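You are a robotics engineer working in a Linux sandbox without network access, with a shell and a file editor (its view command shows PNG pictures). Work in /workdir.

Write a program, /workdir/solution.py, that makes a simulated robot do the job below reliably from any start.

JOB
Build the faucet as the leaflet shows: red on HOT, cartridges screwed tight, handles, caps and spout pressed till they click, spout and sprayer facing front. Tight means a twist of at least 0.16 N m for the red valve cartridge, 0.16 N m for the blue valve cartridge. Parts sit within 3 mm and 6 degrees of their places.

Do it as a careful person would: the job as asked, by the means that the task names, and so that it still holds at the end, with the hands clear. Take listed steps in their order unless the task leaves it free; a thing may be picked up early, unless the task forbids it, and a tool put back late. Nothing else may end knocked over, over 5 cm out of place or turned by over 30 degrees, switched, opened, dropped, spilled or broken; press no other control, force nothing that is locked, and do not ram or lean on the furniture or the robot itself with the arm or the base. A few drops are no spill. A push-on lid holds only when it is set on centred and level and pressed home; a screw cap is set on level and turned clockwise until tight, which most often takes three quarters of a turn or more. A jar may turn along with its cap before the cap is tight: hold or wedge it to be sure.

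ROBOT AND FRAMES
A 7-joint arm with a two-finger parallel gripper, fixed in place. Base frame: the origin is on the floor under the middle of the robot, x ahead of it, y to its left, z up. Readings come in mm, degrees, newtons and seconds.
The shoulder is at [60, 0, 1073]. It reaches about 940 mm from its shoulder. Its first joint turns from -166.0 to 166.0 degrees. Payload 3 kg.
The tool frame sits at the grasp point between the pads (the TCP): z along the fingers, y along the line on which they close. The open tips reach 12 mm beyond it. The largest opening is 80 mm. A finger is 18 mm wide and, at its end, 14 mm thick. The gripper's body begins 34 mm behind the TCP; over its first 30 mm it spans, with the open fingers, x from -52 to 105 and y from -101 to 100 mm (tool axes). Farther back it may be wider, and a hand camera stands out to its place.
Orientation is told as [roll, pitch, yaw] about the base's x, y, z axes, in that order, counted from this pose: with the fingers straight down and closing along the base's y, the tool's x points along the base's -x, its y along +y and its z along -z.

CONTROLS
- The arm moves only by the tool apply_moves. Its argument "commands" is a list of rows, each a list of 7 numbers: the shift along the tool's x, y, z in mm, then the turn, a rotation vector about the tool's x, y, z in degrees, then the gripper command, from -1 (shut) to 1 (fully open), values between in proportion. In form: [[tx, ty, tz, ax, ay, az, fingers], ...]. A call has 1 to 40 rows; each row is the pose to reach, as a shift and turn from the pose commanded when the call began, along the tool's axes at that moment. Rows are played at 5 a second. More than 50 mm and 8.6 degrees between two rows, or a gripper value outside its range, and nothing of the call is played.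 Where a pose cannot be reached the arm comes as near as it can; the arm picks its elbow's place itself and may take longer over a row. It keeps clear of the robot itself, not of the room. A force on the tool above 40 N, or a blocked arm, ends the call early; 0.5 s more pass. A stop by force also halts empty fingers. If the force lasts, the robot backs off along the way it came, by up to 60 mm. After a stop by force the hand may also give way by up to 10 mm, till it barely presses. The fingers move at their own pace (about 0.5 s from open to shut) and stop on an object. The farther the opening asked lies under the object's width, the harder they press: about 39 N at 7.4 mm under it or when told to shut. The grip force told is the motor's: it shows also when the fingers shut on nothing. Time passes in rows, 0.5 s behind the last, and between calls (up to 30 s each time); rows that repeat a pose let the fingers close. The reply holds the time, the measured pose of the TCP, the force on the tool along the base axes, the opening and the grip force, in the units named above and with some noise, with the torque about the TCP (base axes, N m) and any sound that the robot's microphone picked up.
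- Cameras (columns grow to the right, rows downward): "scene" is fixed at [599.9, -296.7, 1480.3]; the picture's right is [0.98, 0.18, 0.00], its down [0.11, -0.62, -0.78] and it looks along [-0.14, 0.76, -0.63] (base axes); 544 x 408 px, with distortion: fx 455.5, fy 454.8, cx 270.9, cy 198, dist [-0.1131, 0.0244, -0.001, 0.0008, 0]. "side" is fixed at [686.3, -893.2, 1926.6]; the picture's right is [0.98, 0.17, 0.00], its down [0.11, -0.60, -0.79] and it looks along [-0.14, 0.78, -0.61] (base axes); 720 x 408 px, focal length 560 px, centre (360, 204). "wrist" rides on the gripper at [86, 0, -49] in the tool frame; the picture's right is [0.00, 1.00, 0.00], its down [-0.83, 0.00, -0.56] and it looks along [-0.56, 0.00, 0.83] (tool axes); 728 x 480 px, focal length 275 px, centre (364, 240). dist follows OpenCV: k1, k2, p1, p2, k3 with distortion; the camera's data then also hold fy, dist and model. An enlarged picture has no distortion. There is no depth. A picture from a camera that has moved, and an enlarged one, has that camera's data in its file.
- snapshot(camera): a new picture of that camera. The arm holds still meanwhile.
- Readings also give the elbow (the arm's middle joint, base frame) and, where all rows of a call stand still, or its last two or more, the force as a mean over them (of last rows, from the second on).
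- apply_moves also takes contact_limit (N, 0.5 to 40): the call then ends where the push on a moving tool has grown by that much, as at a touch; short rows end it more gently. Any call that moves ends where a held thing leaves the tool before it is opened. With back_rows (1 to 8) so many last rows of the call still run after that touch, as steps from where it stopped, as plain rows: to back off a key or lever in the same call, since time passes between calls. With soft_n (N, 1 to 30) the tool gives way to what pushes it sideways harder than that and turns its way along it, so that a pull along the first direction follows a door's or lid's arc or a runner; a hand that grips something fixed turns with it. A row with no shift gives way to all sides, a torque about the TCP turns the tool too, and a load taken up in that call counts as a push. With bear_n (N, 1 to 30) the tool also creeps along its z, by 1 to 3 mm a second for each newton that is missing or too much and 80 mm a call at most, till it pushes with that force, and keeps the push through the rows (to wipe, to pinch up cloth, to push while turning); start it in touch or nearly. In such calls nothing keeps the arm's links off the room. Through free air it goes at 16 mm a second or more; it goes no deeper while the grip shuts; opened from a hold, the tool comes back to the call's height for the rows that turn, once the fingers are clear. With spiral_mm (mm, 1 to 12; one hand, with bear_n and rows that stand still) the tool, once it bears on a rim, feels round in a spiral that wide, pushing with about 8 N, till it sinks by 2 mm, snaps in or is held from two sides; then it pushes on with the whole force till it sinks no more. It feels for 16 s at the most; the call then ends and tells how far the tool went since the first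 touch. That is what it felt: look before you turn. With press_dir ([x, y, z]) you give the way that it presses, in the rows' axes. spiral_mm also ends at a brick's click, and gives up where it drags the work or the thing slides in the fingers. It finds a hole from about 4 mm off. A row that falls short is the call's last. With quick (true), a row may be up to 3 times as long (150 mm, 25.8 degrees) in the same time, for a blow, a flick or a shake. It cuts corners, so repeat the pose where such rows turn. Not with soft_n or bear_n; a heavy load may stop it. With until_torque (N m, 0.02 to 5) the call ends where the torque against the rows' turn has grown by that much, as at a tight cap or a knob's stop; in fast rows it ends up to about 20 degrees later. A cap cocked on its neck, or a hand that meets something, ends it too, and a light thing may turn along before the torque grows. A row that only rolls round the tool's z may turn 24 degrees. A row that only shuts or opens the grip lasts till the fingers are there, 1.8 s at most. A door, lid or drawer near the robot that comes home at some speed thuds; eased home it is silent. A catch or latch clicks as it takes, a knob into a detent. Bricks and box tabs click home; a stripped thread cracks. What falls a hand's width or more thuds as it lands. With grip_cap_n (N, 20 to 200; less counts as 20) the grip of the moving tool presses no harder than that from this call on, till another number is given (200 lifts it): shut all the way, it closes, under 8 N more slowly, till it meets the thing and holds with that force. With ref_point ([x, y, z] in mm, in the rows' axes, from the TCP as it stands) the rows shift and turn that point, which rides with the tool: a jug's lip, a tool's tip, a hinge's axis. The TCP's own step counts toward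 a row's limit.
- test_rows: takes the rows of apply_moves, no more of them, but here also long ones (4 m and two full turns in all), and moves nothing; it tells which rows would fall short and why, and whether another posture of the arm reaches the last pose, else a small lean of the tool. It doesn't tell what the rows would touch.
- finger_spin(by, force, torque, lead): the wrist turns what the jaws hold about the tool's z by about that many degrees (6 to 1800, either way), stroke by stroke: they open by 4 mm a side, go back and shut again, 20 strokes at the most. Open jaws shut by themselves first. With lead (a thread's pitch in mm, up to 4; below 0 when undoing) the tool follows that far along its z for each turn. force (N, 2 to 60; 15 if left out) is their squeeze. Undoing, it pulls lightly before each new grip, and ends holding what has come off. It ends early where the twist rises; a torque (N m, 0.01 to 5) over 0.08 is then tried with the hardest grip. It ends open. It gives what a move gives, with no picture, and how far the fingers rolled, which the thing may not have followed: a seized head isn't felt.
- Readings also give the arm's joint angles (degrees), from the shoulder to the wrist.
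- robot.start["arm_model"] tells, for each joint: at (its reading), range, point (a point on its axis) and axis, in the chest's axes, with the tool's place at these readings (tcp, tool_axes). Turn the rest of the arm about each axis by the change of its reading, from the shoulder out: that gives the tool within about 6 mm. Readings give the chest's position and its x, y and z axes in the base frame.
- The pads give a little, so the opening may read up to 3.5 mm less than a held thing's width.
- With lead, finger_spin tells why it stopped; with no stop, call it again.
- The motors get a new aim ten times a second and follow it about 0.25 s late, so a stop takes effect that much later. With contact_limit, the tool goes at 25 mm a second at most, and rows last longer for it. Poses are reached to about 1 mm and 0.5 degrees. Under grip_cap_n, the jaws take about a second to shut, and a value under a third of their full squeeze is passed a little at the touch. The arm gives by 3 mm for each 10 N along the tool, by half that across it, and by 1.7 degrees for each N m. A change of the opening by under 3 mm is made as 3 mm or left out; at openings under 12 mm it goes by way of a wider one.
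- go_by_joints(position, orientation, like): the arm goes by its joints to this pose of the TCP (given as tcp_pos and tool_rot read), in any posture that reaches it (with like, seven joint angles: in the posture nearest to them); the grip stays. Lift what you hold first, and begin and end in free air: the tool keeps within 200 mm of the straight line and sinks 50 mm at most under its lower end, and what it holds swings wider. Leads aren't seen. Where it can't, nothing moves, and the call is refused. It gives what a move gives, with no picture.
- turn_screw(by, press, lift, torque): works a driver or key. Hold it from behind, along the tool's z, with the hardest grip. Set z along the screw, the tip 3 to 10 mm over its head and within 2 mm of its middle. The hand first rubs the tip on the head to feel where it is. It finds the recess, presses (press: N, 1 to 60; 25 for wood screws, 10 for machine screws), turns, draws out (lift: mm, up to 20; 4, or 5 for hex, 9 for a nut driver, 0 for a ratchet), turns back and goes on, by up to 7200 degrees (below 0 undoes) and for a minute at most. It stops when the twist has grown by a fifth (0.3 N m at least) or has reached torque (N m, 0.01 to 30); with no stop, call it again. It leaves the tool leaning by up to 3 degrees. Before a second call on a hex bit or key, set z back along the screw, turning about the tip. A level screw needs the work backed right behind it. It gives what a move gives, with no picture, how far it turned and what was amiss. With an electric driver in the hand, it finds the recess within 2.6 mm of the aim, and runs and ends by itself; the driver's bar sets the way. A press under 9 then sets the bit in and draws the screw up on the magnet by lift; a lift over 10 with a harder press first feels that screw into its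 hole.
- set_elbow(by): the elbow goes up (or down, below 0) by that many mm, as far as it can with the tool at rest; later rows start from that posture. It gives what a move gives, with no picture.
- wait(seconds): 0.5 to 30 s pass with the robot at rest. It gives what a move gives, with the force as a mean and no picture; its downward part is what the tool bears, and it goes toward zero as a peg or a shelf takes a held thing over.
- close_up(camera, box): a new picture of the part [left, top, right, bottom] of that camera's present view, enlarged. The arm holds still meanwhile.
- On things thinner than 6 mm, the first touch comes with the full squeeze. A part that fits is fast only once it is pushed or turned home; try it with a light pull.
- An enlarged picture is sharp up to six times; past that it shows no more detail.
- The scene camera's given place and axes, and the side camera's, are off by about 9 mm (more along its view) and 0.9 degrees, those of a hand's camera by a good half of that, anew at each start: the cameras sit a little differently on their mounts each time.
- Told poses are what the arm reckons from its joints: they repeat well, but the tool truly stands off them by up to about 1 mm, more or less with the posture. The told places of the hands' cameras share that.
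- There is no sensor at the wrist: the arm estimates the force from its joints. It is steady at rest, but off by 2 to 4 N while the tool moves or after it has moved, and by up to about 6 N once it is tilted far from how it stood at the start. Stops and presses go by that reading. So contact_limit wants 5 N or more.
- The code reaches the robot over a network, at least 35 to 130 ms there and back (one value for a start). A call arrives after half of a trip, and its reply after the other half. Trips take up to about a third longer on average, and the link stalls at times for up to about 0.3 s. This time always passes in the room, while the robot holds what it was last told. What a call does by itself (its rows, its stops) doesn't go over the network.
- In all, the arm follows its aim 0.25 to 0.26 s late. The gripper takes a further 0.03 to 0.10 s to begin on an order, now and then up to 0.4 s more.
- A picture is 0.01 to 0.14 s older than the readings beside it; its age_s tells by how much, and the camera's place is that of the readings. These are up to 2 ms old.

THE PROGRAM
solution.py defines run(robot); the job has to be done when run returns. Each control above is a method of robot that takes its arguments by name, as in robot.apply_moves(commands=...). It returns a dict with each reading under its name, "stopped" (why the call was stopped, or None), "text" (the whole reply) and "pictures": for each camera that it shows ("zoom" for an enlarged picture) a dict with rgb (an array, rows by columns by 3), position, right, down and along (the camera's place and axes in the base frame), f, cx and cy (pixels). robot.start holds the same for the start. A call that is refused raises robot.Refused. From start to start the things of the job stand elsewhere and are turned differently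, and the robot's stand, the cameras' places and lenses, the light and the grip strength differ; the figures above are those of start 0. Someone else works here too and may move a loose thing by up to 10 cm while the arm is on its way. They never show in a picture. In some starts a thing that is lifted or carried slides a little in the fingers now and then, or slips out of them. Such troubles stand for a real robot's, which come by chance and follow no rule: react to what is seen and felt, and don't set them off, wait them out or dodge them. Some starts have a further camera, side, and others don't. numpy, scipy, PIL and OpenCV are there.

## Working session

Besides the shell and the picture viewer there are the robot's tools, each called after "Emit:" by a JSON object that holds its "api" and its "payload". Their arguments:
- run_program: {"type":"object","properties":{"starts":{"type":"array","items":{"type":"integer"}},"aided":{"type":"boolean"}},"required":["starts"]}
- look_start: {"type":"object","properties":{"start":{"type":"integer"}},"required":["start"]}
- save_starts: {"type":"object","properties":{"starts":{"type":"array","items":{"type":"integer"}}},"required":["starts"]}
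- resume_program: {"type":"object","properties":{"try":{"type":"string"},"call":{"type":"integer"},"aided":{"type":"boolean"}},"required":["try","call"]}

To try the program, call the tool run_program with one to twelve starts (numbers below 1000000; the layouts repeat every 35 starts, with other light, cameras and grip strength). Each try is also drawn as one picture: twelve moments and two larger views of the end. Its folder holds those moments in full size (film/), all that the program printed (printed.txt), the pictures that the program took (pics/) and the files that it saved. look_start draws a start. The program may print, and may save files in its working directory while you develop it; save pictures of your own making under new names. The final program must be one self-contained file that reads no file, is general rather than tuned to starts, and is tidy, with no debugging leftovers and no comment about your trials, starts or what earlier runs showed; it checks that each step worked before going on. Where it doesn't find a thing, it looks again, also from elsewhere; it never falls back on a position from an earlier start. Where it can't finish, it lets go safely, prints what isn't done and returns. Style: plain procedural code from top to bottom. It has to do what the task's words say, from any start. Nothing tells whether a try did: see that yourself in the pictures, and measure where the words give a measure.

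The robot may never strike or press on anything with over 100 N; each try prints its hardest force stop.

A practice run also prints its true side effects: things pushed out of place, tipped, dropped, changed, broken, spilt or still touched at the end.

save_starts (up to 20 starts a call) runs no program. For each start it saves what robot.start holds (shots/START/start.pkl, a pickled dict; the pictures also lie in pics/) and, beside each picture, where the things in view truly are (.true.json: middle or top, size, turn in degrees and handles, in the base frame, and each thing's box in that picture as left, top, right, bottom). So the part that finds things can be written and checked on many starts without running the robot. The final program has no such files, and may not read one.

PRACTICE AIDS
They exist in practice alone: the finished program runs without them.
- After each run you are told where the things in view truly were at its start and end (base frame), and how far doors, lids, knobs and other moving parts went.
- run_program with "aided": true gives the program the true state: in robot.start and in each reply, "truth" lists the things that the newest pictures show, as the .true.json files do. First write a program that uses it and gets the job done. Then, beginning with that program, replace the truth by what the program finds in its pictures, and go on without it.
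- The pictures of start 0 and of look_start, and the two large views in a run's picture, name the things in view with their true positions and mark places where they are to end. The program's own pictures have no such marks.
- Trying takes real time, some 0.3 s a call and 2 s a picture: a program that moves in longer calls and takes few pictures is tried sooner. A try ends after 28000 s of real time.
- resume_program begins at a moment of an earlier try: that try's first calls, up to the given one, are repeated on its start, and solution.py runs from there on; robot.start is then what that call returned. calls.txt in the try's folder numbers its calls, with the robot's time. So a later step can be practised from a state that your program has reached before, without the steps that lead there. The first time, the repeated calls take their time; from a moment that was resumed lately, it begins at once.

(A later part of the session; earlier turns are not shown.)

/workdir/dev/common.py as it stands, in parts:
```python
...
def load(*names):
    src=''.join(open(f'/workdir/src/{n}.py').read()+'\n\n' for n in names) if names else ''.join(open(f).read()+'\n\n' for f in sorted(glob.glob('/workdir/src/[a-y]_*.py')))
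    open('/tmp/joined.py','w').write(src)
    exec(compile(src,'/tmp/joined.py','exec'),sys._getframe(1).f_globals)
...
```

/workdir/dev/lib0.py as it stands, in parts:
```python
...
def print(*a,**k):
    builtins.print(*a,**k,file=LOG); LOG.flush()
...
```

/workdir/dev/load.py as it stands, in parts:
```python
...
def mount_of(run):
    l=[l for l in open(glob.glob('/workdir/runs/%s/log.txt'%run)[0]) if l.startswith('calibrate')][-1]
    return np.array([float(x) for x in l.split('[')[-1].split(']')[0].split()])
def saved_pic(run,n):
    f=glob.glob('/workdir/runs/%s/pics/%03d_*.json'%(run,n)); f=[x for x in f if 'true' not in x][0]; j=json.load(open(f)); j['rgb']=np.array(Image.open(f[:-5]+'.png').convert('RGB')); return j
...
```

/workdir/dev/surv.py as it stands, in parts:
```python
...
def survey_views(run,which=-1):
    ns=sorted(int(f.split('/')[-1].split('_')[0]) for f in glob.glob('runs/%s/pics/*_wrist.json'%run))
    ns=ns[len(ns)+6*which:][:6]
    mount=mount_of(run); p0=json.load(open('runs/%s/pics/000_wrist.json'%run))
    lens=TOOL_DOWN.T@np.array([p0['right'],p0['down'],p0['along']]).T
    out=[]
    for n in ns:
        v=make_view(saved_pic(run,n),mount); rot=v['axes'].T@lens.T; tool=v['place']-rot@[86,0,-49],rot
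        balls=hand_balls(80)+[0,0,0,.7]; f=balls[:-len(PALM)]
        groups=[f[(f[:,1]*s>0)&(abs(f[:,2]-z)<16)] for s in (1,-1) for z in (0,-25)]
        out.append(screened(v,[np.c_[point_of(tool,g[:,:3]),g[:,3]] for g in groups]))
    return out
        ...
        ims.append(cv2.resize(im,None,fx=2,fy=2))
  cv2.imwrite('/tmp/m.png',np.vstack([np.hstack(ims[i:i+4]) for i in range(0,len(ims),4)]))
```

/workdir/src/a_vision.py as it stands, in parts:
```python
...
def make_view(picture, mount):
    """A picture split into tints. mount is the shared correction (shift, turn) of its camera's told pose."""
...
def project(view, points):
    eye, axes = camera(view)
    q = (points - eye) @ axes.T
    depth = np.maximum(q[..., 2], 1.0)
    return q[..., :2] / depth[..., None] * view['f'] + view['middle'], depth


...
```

View /workdir/runs/034_start83/film.png

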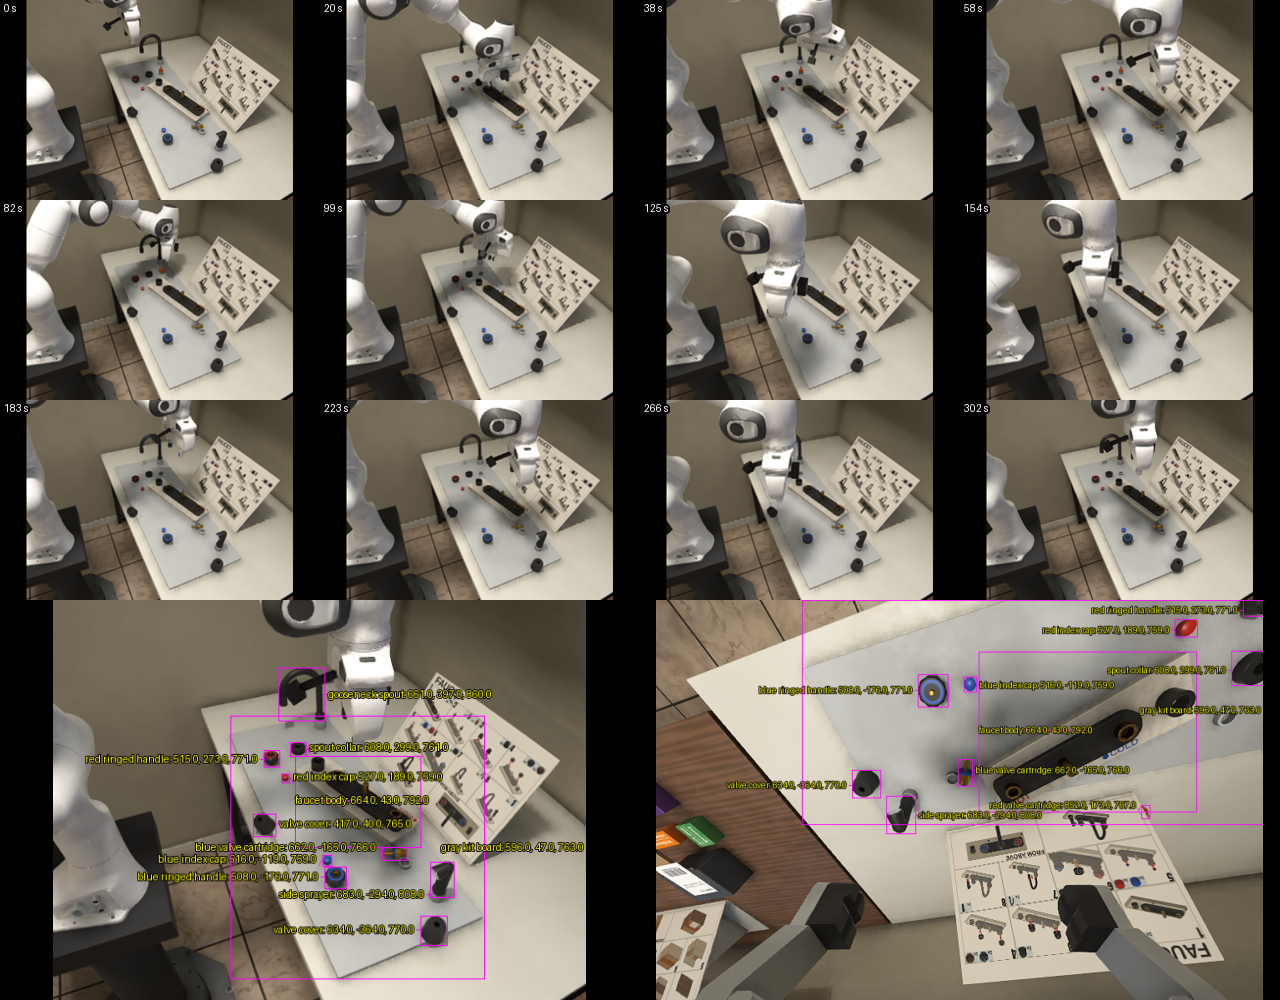

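```bash
cd /workdir; rm -f /tmp/m.png; cat > /tmp/z.py <<'E'
import sys; sys.path.insert(0,'dev')
from load import *
run='034_start83'; P=np.array([852.,173,767]); out=[]
for f in sorted(glob.glob('runs/%s/pics/*_wrist.json'%run))[-48:]:
    n=int(f.split('/')[-1][:3]); pic=saved_pic(run,n); v=make_view(pic,mount_of(run)); px,d=project(v,P)
    if 30<px[0]<700 and 30<px[1]<450:
        h=int(70*275/d); x,y=px.astype(int); im=cv2.copyMakeBorder(pic['rgb'],200,200,200,200,0)[y+200-h:y+200+h,x+200-h:x+200+h]
        im=cv2.resize(im,(300,300),interpolation=cv2.INTER_CUBIC); cv2.putText(im,str(n),(5,20),0,.7,(255,255,0),2); out.append(im)
out=out[:15]; out+=[out[0]*0]*(-len(out)%5)
cv2.imwrite('/tmp/m.png',np.vstack([np.hstack(out[i:i+5]) for i in range(0,len(out),5)])[...,::-1])
E
python3 /tmp/z.py; grep -h "leaflet" shots/*/pics/000_s*.true.json 2>/dev/null | head -2; python3 - <<'E'
import json,glob
for f in sorted(glob.glob('/workdir/shots/13/**/*.true.json',recursive=True))[:3]:
    j=json.load(open(f)); j=j if isinstance(j,list) else j.get('things',j)
    print(f,[t for t in j if 'leaflet' in str(t) or 'board' in str(t)])
E
```

```text
{"time_s": 0.0, "things": [{"name": "faucet body", "centre": [453.0, -356.0, 792.0], "size": [350.0, 110.0, 80.0], "yaw": -137.0, "tilt": 0, "foot_top_z": [752.0, 832.0], "box": [228, 152, 370, 250]}, {"name": "valve cover", "centre": [356.0, -201.0, 770.0], "size": [44.0, 42.0, 36.0], "yaw": 132.0, "tilt": 0, "foot_top_z": [752.0, 788.0], "box": [209, 208, 232, 234]}, {"name": "valve cover", "centre": [109.0, -451.0, 770.0], "size": [44.0, 42.0, 36.0], "yaw": 11.0, "tilt": 0, "foot_top_z": [752.0, 788.0], "box": [334, 306, 365, 340]}, {"name": "spout collar", "centre": [648.0, -314.0, 761.0], "size": [44.0, 44.0, 18.0], "yaw": -156.0,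 "tilt": 0, "foot_top_z": [752.0, 770.0], "box": [269, 142, 286, 156]}, {"name": "side sprayer", "centre": [240.0, -626.0, 808.0], "size": [30.0, 46.0, 113.0], "yaw": -137.0, "tilt": 0, "foot_top_z": [752.0, 865.0], "box": [432, 224, 458, 267]}, {"name": "red valve cartridge", "centre": [631.0, -222.0, 767.0], "size": [28.0, 28.0, 53.0], "yaw": -166.0, "tilt": 84, "foot_top_z": [750.0, 783.0], "box": [236, 143, 248, 159]}, {"name": "red ringed handle", "centre": [532.0, -111.0, 771.0], "size": [44.0, 44.0, 39.0], "yaw": -137.0, "tilt": 0, "foot_top_z": [752.0, 791.0], "box": [183, 162, 202, 179]}, {"name": "red index cap", "centre": [455.0, -183.0, 759.0], "size": [19.0, 19.0, 14.0], "yaw": -137.0, "tilt": 0, "foot_top_z": [752.0, 766.0], "box": [214, 190, 222, 199]}, {"name": "blue valve cartridge", "centre": [305.0, -549.0, 778.0], "size": [28.0, 28.0, 53.0], "yaw": -137.0, "tilt": 0, "foot_top_z": [752.0, 805.0], "box": [384, 226, 398, 247]}, {"name": "blue ringed handle", "centre": [203.0, -418.0, 771.0], "size": [44.0, 44.0, 39.0], "yaw": -137.0, "tilt": 0, "foot_top_z": [752.0, 791.0], "box": [315, 265, 341, 290]}, {"name": "blue index cap", "centre": [274.0, -370.0, 759.0], "size": [19.0, 19.0, 14.0], "yaw": -13.0, "tilt": 0, "foot_top_z": [752.0, 766.0], "box": [296, 248, 306, 259]}, {"name": "gooseneck spout", "centre": [722.0, -130.0, 860.0], "size": [30.0, 144.0, 220.0], "yaw": -137.0, "tilt": 3, "foot_top_z": [747.0, 973.0], "box": [183, 65, 235, 121]}, {"name": "gray kit board", "centre": [426.0, -327.0, 763.0], "size": [840.0, 330.0, 46.0], "yaw": -137.0, "tilt": 0, "foot_top_z": [740.0, 786.0], "box": [128, 117, 490, 386]}, {"name": "faucet leaflet", "centre": [586.0, -639.0, 873.0], "size": [420.0, 193.0, 265.0], "yaw": -130.0, "tilt": 0, "foot_top_z": [740.0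, 1005.0], "box": [316, 43, 532, 228]}]}
{"time_s": 0.0, "things": [{"name": "faucet body", "centre": [453.0, -356.0, 792.0], "size": [350.0, 110.0, 80.0], "yaw": -137.0, "tilt": 0, "foot_top_z": [752.0, 832.0], "box": [262, 184, 453, 289]}, {"name": "valve cover", "centre": [356.0, -201.0, 770.0], "size": [44.0, 42.0, 36.0], "yaw": 132.0, "tilt": 0, "foot_top_z": [752.0, 788.0], "box": [393, 277, 423, 313]}, {"name": "valve cover", "centre": [109.0, -451.0, 770.0], "size": [44.0, 42.0, 36.0], "yaw": 11.0, "tilt": 0, "foot_top_z": [752.0, 788.0], "box": [534, 202, 562, 231]}, {"name": "spout collar", "centre": [648.0, -314.0, 761.0], "size": [44.0, 44.0, 18.0], "yaw": -156.0, "tilt": 0, "foot_top_z": [752.0, 770.0], "box": [239, 225, 264, 247]}, {"name": "side sprayer", "centre": [240.0, -626.0, 808.0], "size": [30.0, 46.0, 113.0], "yaw": -137.0, "tilt": 0, "foot_top_z": [752.0, 865.0], "box": [467, 121, 493, 162]}, {"name": "red valve cartridge", "centre": [631.0, -222.0, 767.0], "size": [28.0, 28.0, 53.0], "yaw": -166.0, "tilt": 84, "foot_top_z": [750.0, 783.0], "box": [228, 260, 261, 277]}, {"name": "red ringed handle", "centre": [532.0, -111.0, 771.0], "size": [44.0, 44.0, 39.0], "yaw": -137.0, "tilt": 0, "foot_top_z": [752.0, 791.0], "box": [270, 308, 301, 339]}, {"name": "red index cap", "centre": [455.0, -183.0, 759.0], "size": [19.0, 19.0, 14.0], "yaw": -137.0, "tilt": 0, "foot_top_z": [752.0, 766.0], "box": [339, 293, 351, 307]}, {"name": "blue valve cartridge", "centre": [305.0, -549.0, 778.0], "size": [28.0, 28.0, 53.0], "yaw": -137.0, "tilt": 0, "foot_top_z": [752.0, 805.0], "box": [439, 163, 453, 184]}, {"name": "blue ringed handle", "centre": [203.0, -418.0, 771.0], "size": [44.0, 44.0, 39.0], "yaw": -137.0, "tilt": 0, "foot_top_z": [752.0, 791.0], "box": [487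, 209, 512, 233]}, {"name": "blue index cap", "centre": [274.0, -370.0, 759.0], "size": [19.0, 19.0, 14.0], "yaw": -13.0, "tilt": 0, "foot_top_z": [752.0, 766.0], "box": [454, 232, 466, 244]}, {"name": "gooseneck spout", "centre": [722.0, -130.0, 860.0], "size": [30.0, 144.0, 220.0], "yaw": -137.0, "tilt": 3, "foot_top_z": [747.0, 973.0], "box": [130, 189, 181, 286]}, {"name": "gray kit board", "centre": [426.0, -327.0, 763.0], "size": [840.0, 330.0, 46.0], "yaw": -137.0, "tilt": 0, "foot_top_z": [740.0, 786.0], "box": [109, 148, 597, 408]}, {"name": "faucet leaflet", "centre": [586.0, -639.0, 873.0], "size": [420.0, 193.0, 265.0], "yaw": -130.0, "tilt": 0, "foot_top_z": [740.0, 1005.0], "box": [211, 26, 415, 212]}]}
/workdir/shots/13/pics/000_scene.true.json [{'name': 'gray kit board', 'centre': [596.0, 47.0, 763.0], 'size': [840.0, 330.0, 46.0], 'yaw': -91.0, 'tilt': 0, 'foot_top_z': [740.0, 786.0], 'box': [136, 109, 480, 409]}]
/workdir/shots/13/pics/000_side.true.json [{'name': 'gray kit board', 'centre': [596.0, 47.0, 763.0], 'size': [840.0, 330.0, 46.0], 'yaw': -91.0, 'tilt': 0, 'foot_top_z': [740.0, 786.0], 'box': [225, 149, 480, 344]}]
/workdir/shots/13/pics/000_wrist.true.json [{'name': 'gray kit board', 'centre': [596.0, 47.0, 763.0], 'size': [840.0, 330.0, 46.0], 'yaw': -91.0, 'tilt': 0, 'foot_top_z': [740.0, 786.0], 'box': [0, 64, 623, 295]}]
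```

View /tmp/m.png

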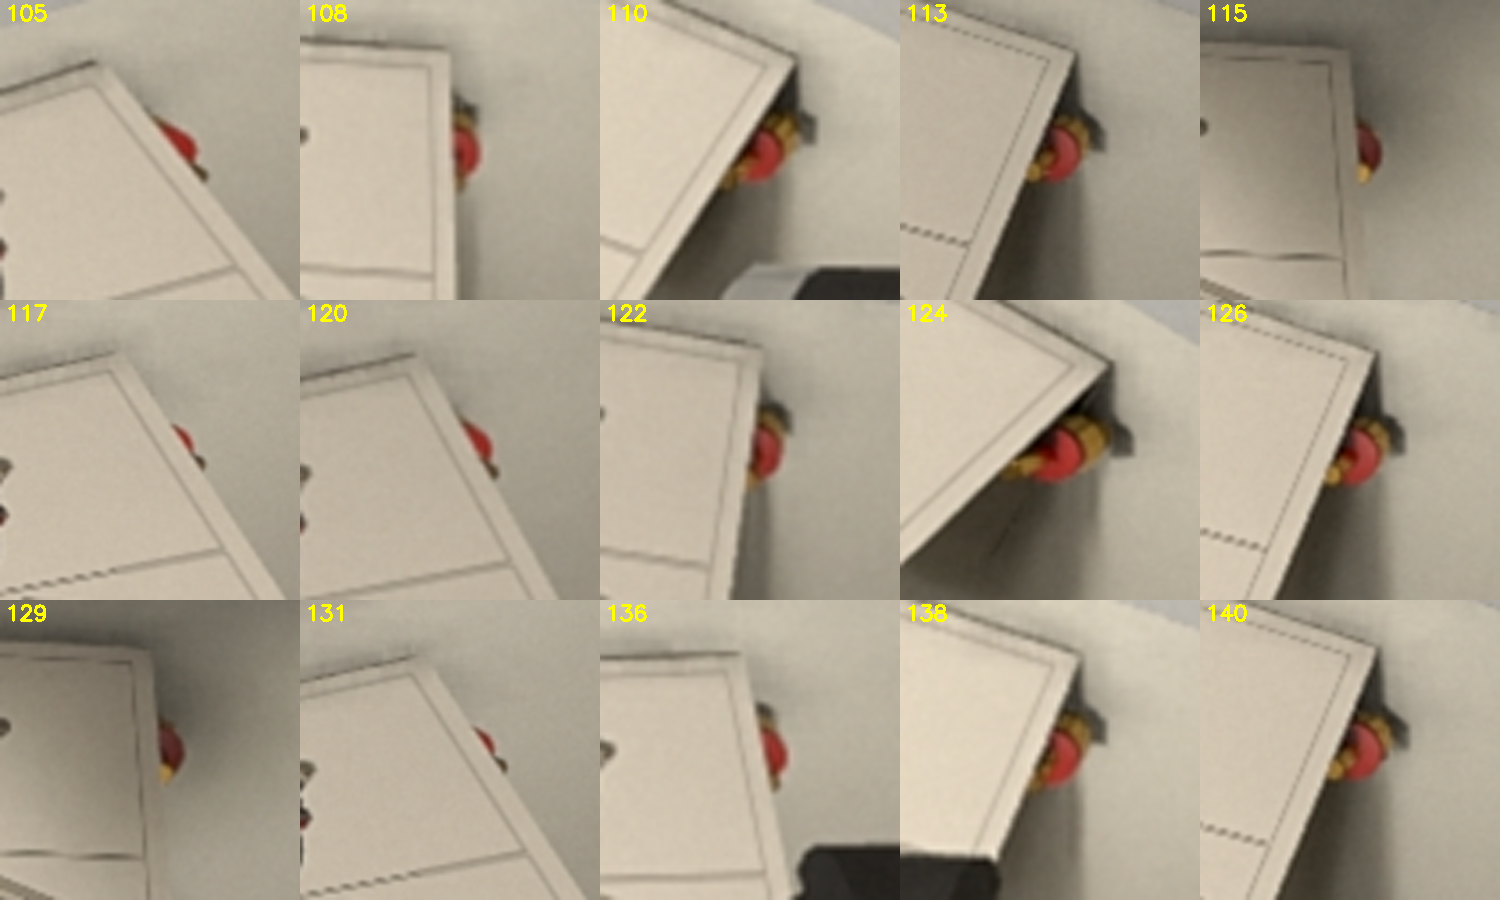

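```bash
cd /workdir; f() { sed -n "$2p" runs/034_start$1/log.txt | sed 's/ j \[.*\] \[[^]]*\] / /' | cut -c1-190; echo ----; }; f 70 322,330; f 80 50,66; f 80 433,456; f 81 452,486
```

```text
   PLAN red cap cost 49 grip [ 0.   0.  16.5] w19 lean 0 final
      . apply 2  t 545.1 [374.2, 451.3, 823.6] F [-0.9, -0.4, 1.6] w 31.2  
      . apply 24  t 550.6 [382.7, 455.5, 814.8] F [-1.5, -1.7, 0.7] w 31.2  
   v058_confirm.jpg red cap score 0.91 foot [382.8 455.2 753.1] tilt 0.1 True
      . apply 2  t 551.7 [382.5, 455.0, 798.8] F [0.0, -0.9, 0.5] w 31.2  
      . apply 8 {'contact_limit': 9} t 553.8 [382.8, 456.0, 769.9] F [-0.2, -2.1, 1.2] w 31.2  
   v059_confirm.jpg red cap score 0.96 foot [382.7 455.5 752.9] tilt 0.2 True
      . apply 2  t 555.1 [382.7, 455.9, 769.9] F [-0.6, -1.9, 1.3] w 17.9  
      . apply 7  t 557.1 [382.6, 455.3, 819.8] F [-0.4, -0.1, -0.9] w 6.8  
----
   v003_confirm.jpg red cartridge score 0.68 foot [370.7 780.2 752. ] tilt 0.5 True
      . apply 2  t 88.7 [370.4, 777.8, 783.8] F [-3.1, 0.7, -0.1] w 26.1  
      . apply 7  t 90.7 [370.0, 776.8, 833.6] F [-0.1, 0.9, -4.1] w 9.0  
   hold moved [23.4  0.5]
   v004_hold.jpg red cartridge score 0.76 foot [370.8 777.7 778.2] tilt 0.7
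   placing cost 5.0 lean 15
      . apply 19  t 95.5 [647.4, 474.3, 884.4] F [-1.2, -0.6, -1.6] w 9.0  
   site moved [-0.33 -0.03  0.  ] 0.71
   hold moved [2.  0.7]
   v006_hold.jpg red cartridge score 0.80 foot [648.7 475.6 827.3] tilt 0.6
   aim 12.8 0.6 5.0
      . apply 2  t 96.6 [645.1, 472.8, 872.2] F [-0.9, 0.9, -0.1] w 9.0  
   site moved [0.54 0.04 0.  ] 0.7
   hold moved [0.5 0.1]
   v008_hold.jpg red cartridge score 0.79 foot [647.  474.2 815.6] tilt 0.1
   aim 1.0 0.1 5.0
      . apply 1  t 97.5 [645.0, 472.5, 879.1] F [-1.6, -0.6, -3.3] w 9.0  
----
      . apply 18  t 682.0 [477.4, 312.8, 832.3] F [-1.2, 2.4, 1.0] w 80.0  
   v076_inspect.jpg spout collar score 0.75 foot [468.4 332.6 747.6] tilt 23.4 [-0.26 -0.3   0.92]
   PLAN spout collar cost 88 grip [-4.   0.  18.7] w44 lean 1 final
      . apply 2  t 684.5 [477.4, 312.9, 832.3] F [-0.9, 2.0, -0.8] w 56.0  
      . apply 18  t 688.9 [465.0, 329.6, 810.9] F [-0.2, -0.4, -1.1] w 56.0  
   v077_confirm.jpg spout collar score 0.78 foot [467.6 332.  747.6] tilt 22.7 True
      . apply 2  t 689.9 [465.7, 329.4, 796.3] F [-0.1, -0.5, -0.7] w 56.0  
      . apply 8 {'contact_limit': 9} t 692.1 [466.3, 329.0, 766.6] F [-0.4, -0.2, -2.0] w 56.0  
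   v078_confirm.jpg spout collar score 0.72 foot [468.1 332.7 747.5] tilt 23.6 True
      . apply 2  t 693.8 [466.3, 328.9, 766.5] F [-0.5, 1.2, -0.4] w 40.3  
      . apply 7  t 695.8 [465.7, 329.8, 816.2] F [-0.6, 1.3, -4.5] w 40.3  
   hold moved [1.  0.1]
   v079_hold.jpg spout collar score 0.61 foot [467.8 332.3 796.6] tilt 23.0
   placing cost 43.0 lean 22
      . apply 24  t 701.5 [529.9, 461.9, 880.3] F [-0.5, -1.1, -3.7] w 40.3  
      . apply 15  t 705.0 [571.6, 544.1, 879.1] F [-2.0, -3.4, -1.8] w 40.0  
   elbow aside 83
      . set_e 0 {'by': 150} t 706.3 [572.0, 543.8, 879.0] F [-0.5, -2.0, -3.0] w 40.0  ['out of reach, approached as far as the arm can: row 1']
   site moved [ 0.41 -0.92  0.  ] 0.72
   hold moved [2.8 6. ]
   v081_hold.jpg spout collar score 0.69 foot [574.8 543.1 857.4] tilt 6.2
   aim 12.0 6.2 inf
   placing cost inf lean 28
TROUBLE the spout collar can't be put down as it is held
----
   v080_hold.jpg blue cap score 0.74 foot [551.  -72.  802.6] tilt 0.4
   placing cost 23.0 lean 7
      . apply 9  t 769.0 [676.9, -13.3, 901.6] F [-0.9, -3.1, 0.0] w 18.1  
   site moved [-1.43 -0.26  0.  ] 0.52
   hold moved [0.1 0.3]
   v082_hold.jpg blue cap score 0.70 foot [675.5 -13.2 887.1] tilt 0.2
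   aim 13.7 0.2 23.0
      . apply 2  t 770.0 [674.9, -14.7, 888.5] F [0.2, 0.7, 1.7] w 18.1  
   site moved [ 0.   -0.19  0.  ] 0.49
   hold moved [0.1 0.4]
   v084_hold.jpg blue cap score 0.56 foot [673.4 -14.6 874. ] tilt 0.5
   aim 0.9 0.5 23.0
      . apply 2  t 771.3 [675.6, -13.5, 897.4] F [-0.4, 0.4, -1.4] w 18.1  
      . apply 2  t 772.2 [675.3, -14.3, 892.3] F [1.4, -1.4, 1.9] w 18.1  
      . apply 5  t 773.8 [674.9, -14.5, 879.2] F [-0.3, -1.1, 2.5] w 18.1  
   miss [-0.4 -0.4]
      . apply 29 {'contact_limit': 6} t 777.1 [675.7, -14.0, 870.1] F [-1.7, -1.6, 2.1] w 18.1 stopped in row 14: the force on the tool changed by as much as was asked; the commanded pose no
   sunk to -0.9 of 5.5
      . apply 10 {'bear_n': 16} t 779.6 [675.9, -14.0, 869.0] F [-6.8, -2.4, 17.3] w 18.3  
      . apply 2  t 780.6 [675.9, -14.0, 869.0] F [-3.0, -2.5, 9.2] w 18.3  
      . apply 10 {'bear_n': 24} t 783.1 [675.9, -14.1, 868.9] F [-9.4, -1.1, 24.9] w 18.3  
      . apply 2  t 784.1 [676.0, -14.1, 869.0] F [-3.3, -1.3, 12.9] w 18.3  
      . apply 10 {'bear_n': 30} t 786.6 [676.0, -14.1, 868.9] F [-11.6, -1.0, 29.2] w 18.3  
      . apply 2  t 787.6 [676.1, -14.1, 869.0] F [-4.6, -1.3, 15.1] w 18.3  
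      . apply 10 {'bear_n': 30} t 790.1 [676.1, -14.1, 868.9] F [-12.4, -1.1, 31.2] w 18.3  
      . apply 2  t 791.1 [676.1, -14.1, 869.0] F [-4.4, -1.4, 15.0] w 18.3  
      . apply 2  t 792.9 [676.1, -13.9, 869.1] F [-1.9, -1.1, 1.7] w 31.3  
      . apply 5  t 794.5 [680.8, -14.2, 907.1] F [-0.5, -1.0, -1.6] w 31.1  
TROUBLE the blue cap is not home
      . apply 2  t 795.6 [680.9, -14.1, 907.2] F [-0.3, -0.9, -1.5] w 43.0  
      . apply 6  t 797.4 [679.8, -14.8, 967.0] F [0.7, -0.8, -0.4] w 43.0  
      . apply 6  t 799.1 [679.3, -14.4, 1027.0] F [0.1, -1.8, -1.2] w 43.0  
      . apply 2  t 800.3 [679.4, -14.5, 1027.0] F [0.2, -1.9, -1.1] w 80.0  
      . apply 16  t 804.0 [401.3, -243.1, 1088.9] F [-0.3, -1.0, -0.7] w 80.0  
      . apply 11  t 806.9 [480.4, -25.3, 1090.4] F [-2.9, -3.4, -0.7] w 80.0  
----
```

```bash
cd /workdir; grep -n "heard" runs/034_start81/log.txt | sed 's/\[[-0-9., ]*\]//g' | cut -c1-170 | tail -8; sed -n 435,560p runs/034_start81/log.txt | grep -v '^      \.\|thing\|elbow' | cut -c1-150; grep -c "cap is not home" runs/0[23]*/log.txt | grep -v ":0"
```

```text
78:      . apply 35  t 136.0  F  w 0.0 j   stopped in row 5: the held thing left the tool; the commanded pose is now the measured one ['heard: thud', 'stopped in row 5: t
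349:      . apply 10 {'bear_n': 24} t 654.6  F  w 43.5 j    ['heard: snap']
390:      . apply 10 {'bear_n': 24} t 700.8  F  w 43.5 j    ['heard: snap']
430:      . apply 10 {'bear_n': 16} t 740.8  F  w 17.4 j    ['heard: snap']
555:      . apply 10 {'bear_n': 16} t 920.8  F  w 18.1 j    ['heard: snap']
642:      . apply 10 {'bear_n': 24} t 1009.5  F  w 20.8 j    ['heard: snap']
===== blue cap 65 744.9
   ends [0.97 0.59] [106, 176]
   v077_inspect.jpg blue cap score 0.96 foot [550.8 -72.1 750.9] tilt 0.0 [0. 0. 1.]
   ends [0.05 0.17] [105, 174]
   PLAN blue cap cost 57 grip [ 1.4  0.  16.4] w19 lean 8 final
   v078_confirm.jpg blue cap score 0.91 foot [550.6 -72.2 751. ] tilt 0.1 True
   v079_confirm.jpg blue cap score 0.67 foot [550.7 -72.4 750.9] tilt 0.0 True
   hold moved [1.1 0.1]
   v080_hold.jpg blue cap score 0.74 foot [551.  -72.  802.6] tilt 0.4
   placing cost 23.0 lean 7
   site moved [-1.43 -0.26  0.  ] 0.52
   hold moved [0.1 0.3]
   v082_hold.jpg blue cap score 0.70 foot [675.5 -13.2 887.1] tilt 0.2
   aim 13.7 0.2 23.0
   site moved [ 0.   -0.19  0.  ] 0.49
   hold moved [0.1 0.4]
   v084_hold.jpg blue cap score 0.56 foot [673.4 -14.6 874. ] tilt 0.5
   aim 0.9 0.5 23.0
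   miss [-0.4 -0.4]
   sunk to -0.9 of 5.5
TROUBLE the blue cap is not home
body [673.9  52.1 750.6] [  0.    0.  -88.6] board [637.  55. 751.] [  0.    0.  -89.2]
measure_body [672.9  51.5 750.6]
body [672.9  51.5 750.6] [  0.    0.  -88.6] board [637.  55. 751.] [  0.    0.  -89.2]
   ends [0.3  0.17] [171, 98]
   v085_inspect.jpg blue cap score 0.30 foot [877.6  -7.9 792.8] tilt 89.5 [0.09 1.   0.01]
   ends [0.89 0.56] [104, 176]
   v086_inspect.jpg blue cap score 0.90 foot [674.  -13.4 856.3] tilt 0.0 [ 0. -0.  1.]
   ends [0.37 0.21] [104, 175]
   PLAN blue cap cost 49 grip [ 0.   0.  16.5] w19 lean 0 final
   v087_confirm.jpg blue cap score 0.90 foot [673.8 -13.4 856.5] tilt 0.1 True
   v088_confirm.jpg blue cap score 0.82 foot [673.6 -13.6 856.4] tilt 0.2 True
   hold moved [0.8 0.4]
   v089_hold.jpg blue cap score 0.47 foot [673.6 -12.8 873.5] tilt 0.7
   placing cost 15.0 lean 0
   site moved [-0.39 -0.37  0.  ] 0.5
   hold moved [0.2 0.2]
   v091_hold.jpg blue cap score 0.64 foot [674.5 -13.6 887.4] tilt 0.2
   aim 13.8 0.2 15.0
   site moved [-0.11  0.11  0.  ] 0.47
   hold moved [0.3 0.1]
   v093_hold.jpg blue cap score 0.46 foot [674.5 -13.4 873.7] tilt 0.6
   aim 0.5 0.6 15.0
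   miss [-0.3  0.1]
   sunk to -1.1 of 5.5
   v094_seated.jpg blue cap score 0.92 foot [673.7 -13.6 855.1] tilt 0.1 [-0.2 -0.3  0.5] [ 0.   0.1 -0. ]
===== spout collar -35 924.8
runs/033_start58/log.txt:1
runs/034_start81/log.txt:1
```

```bash
cd /workdir; rm -rf runs/02[0-7]*/pics runs/01*/pics
```

```text
(no output)
```

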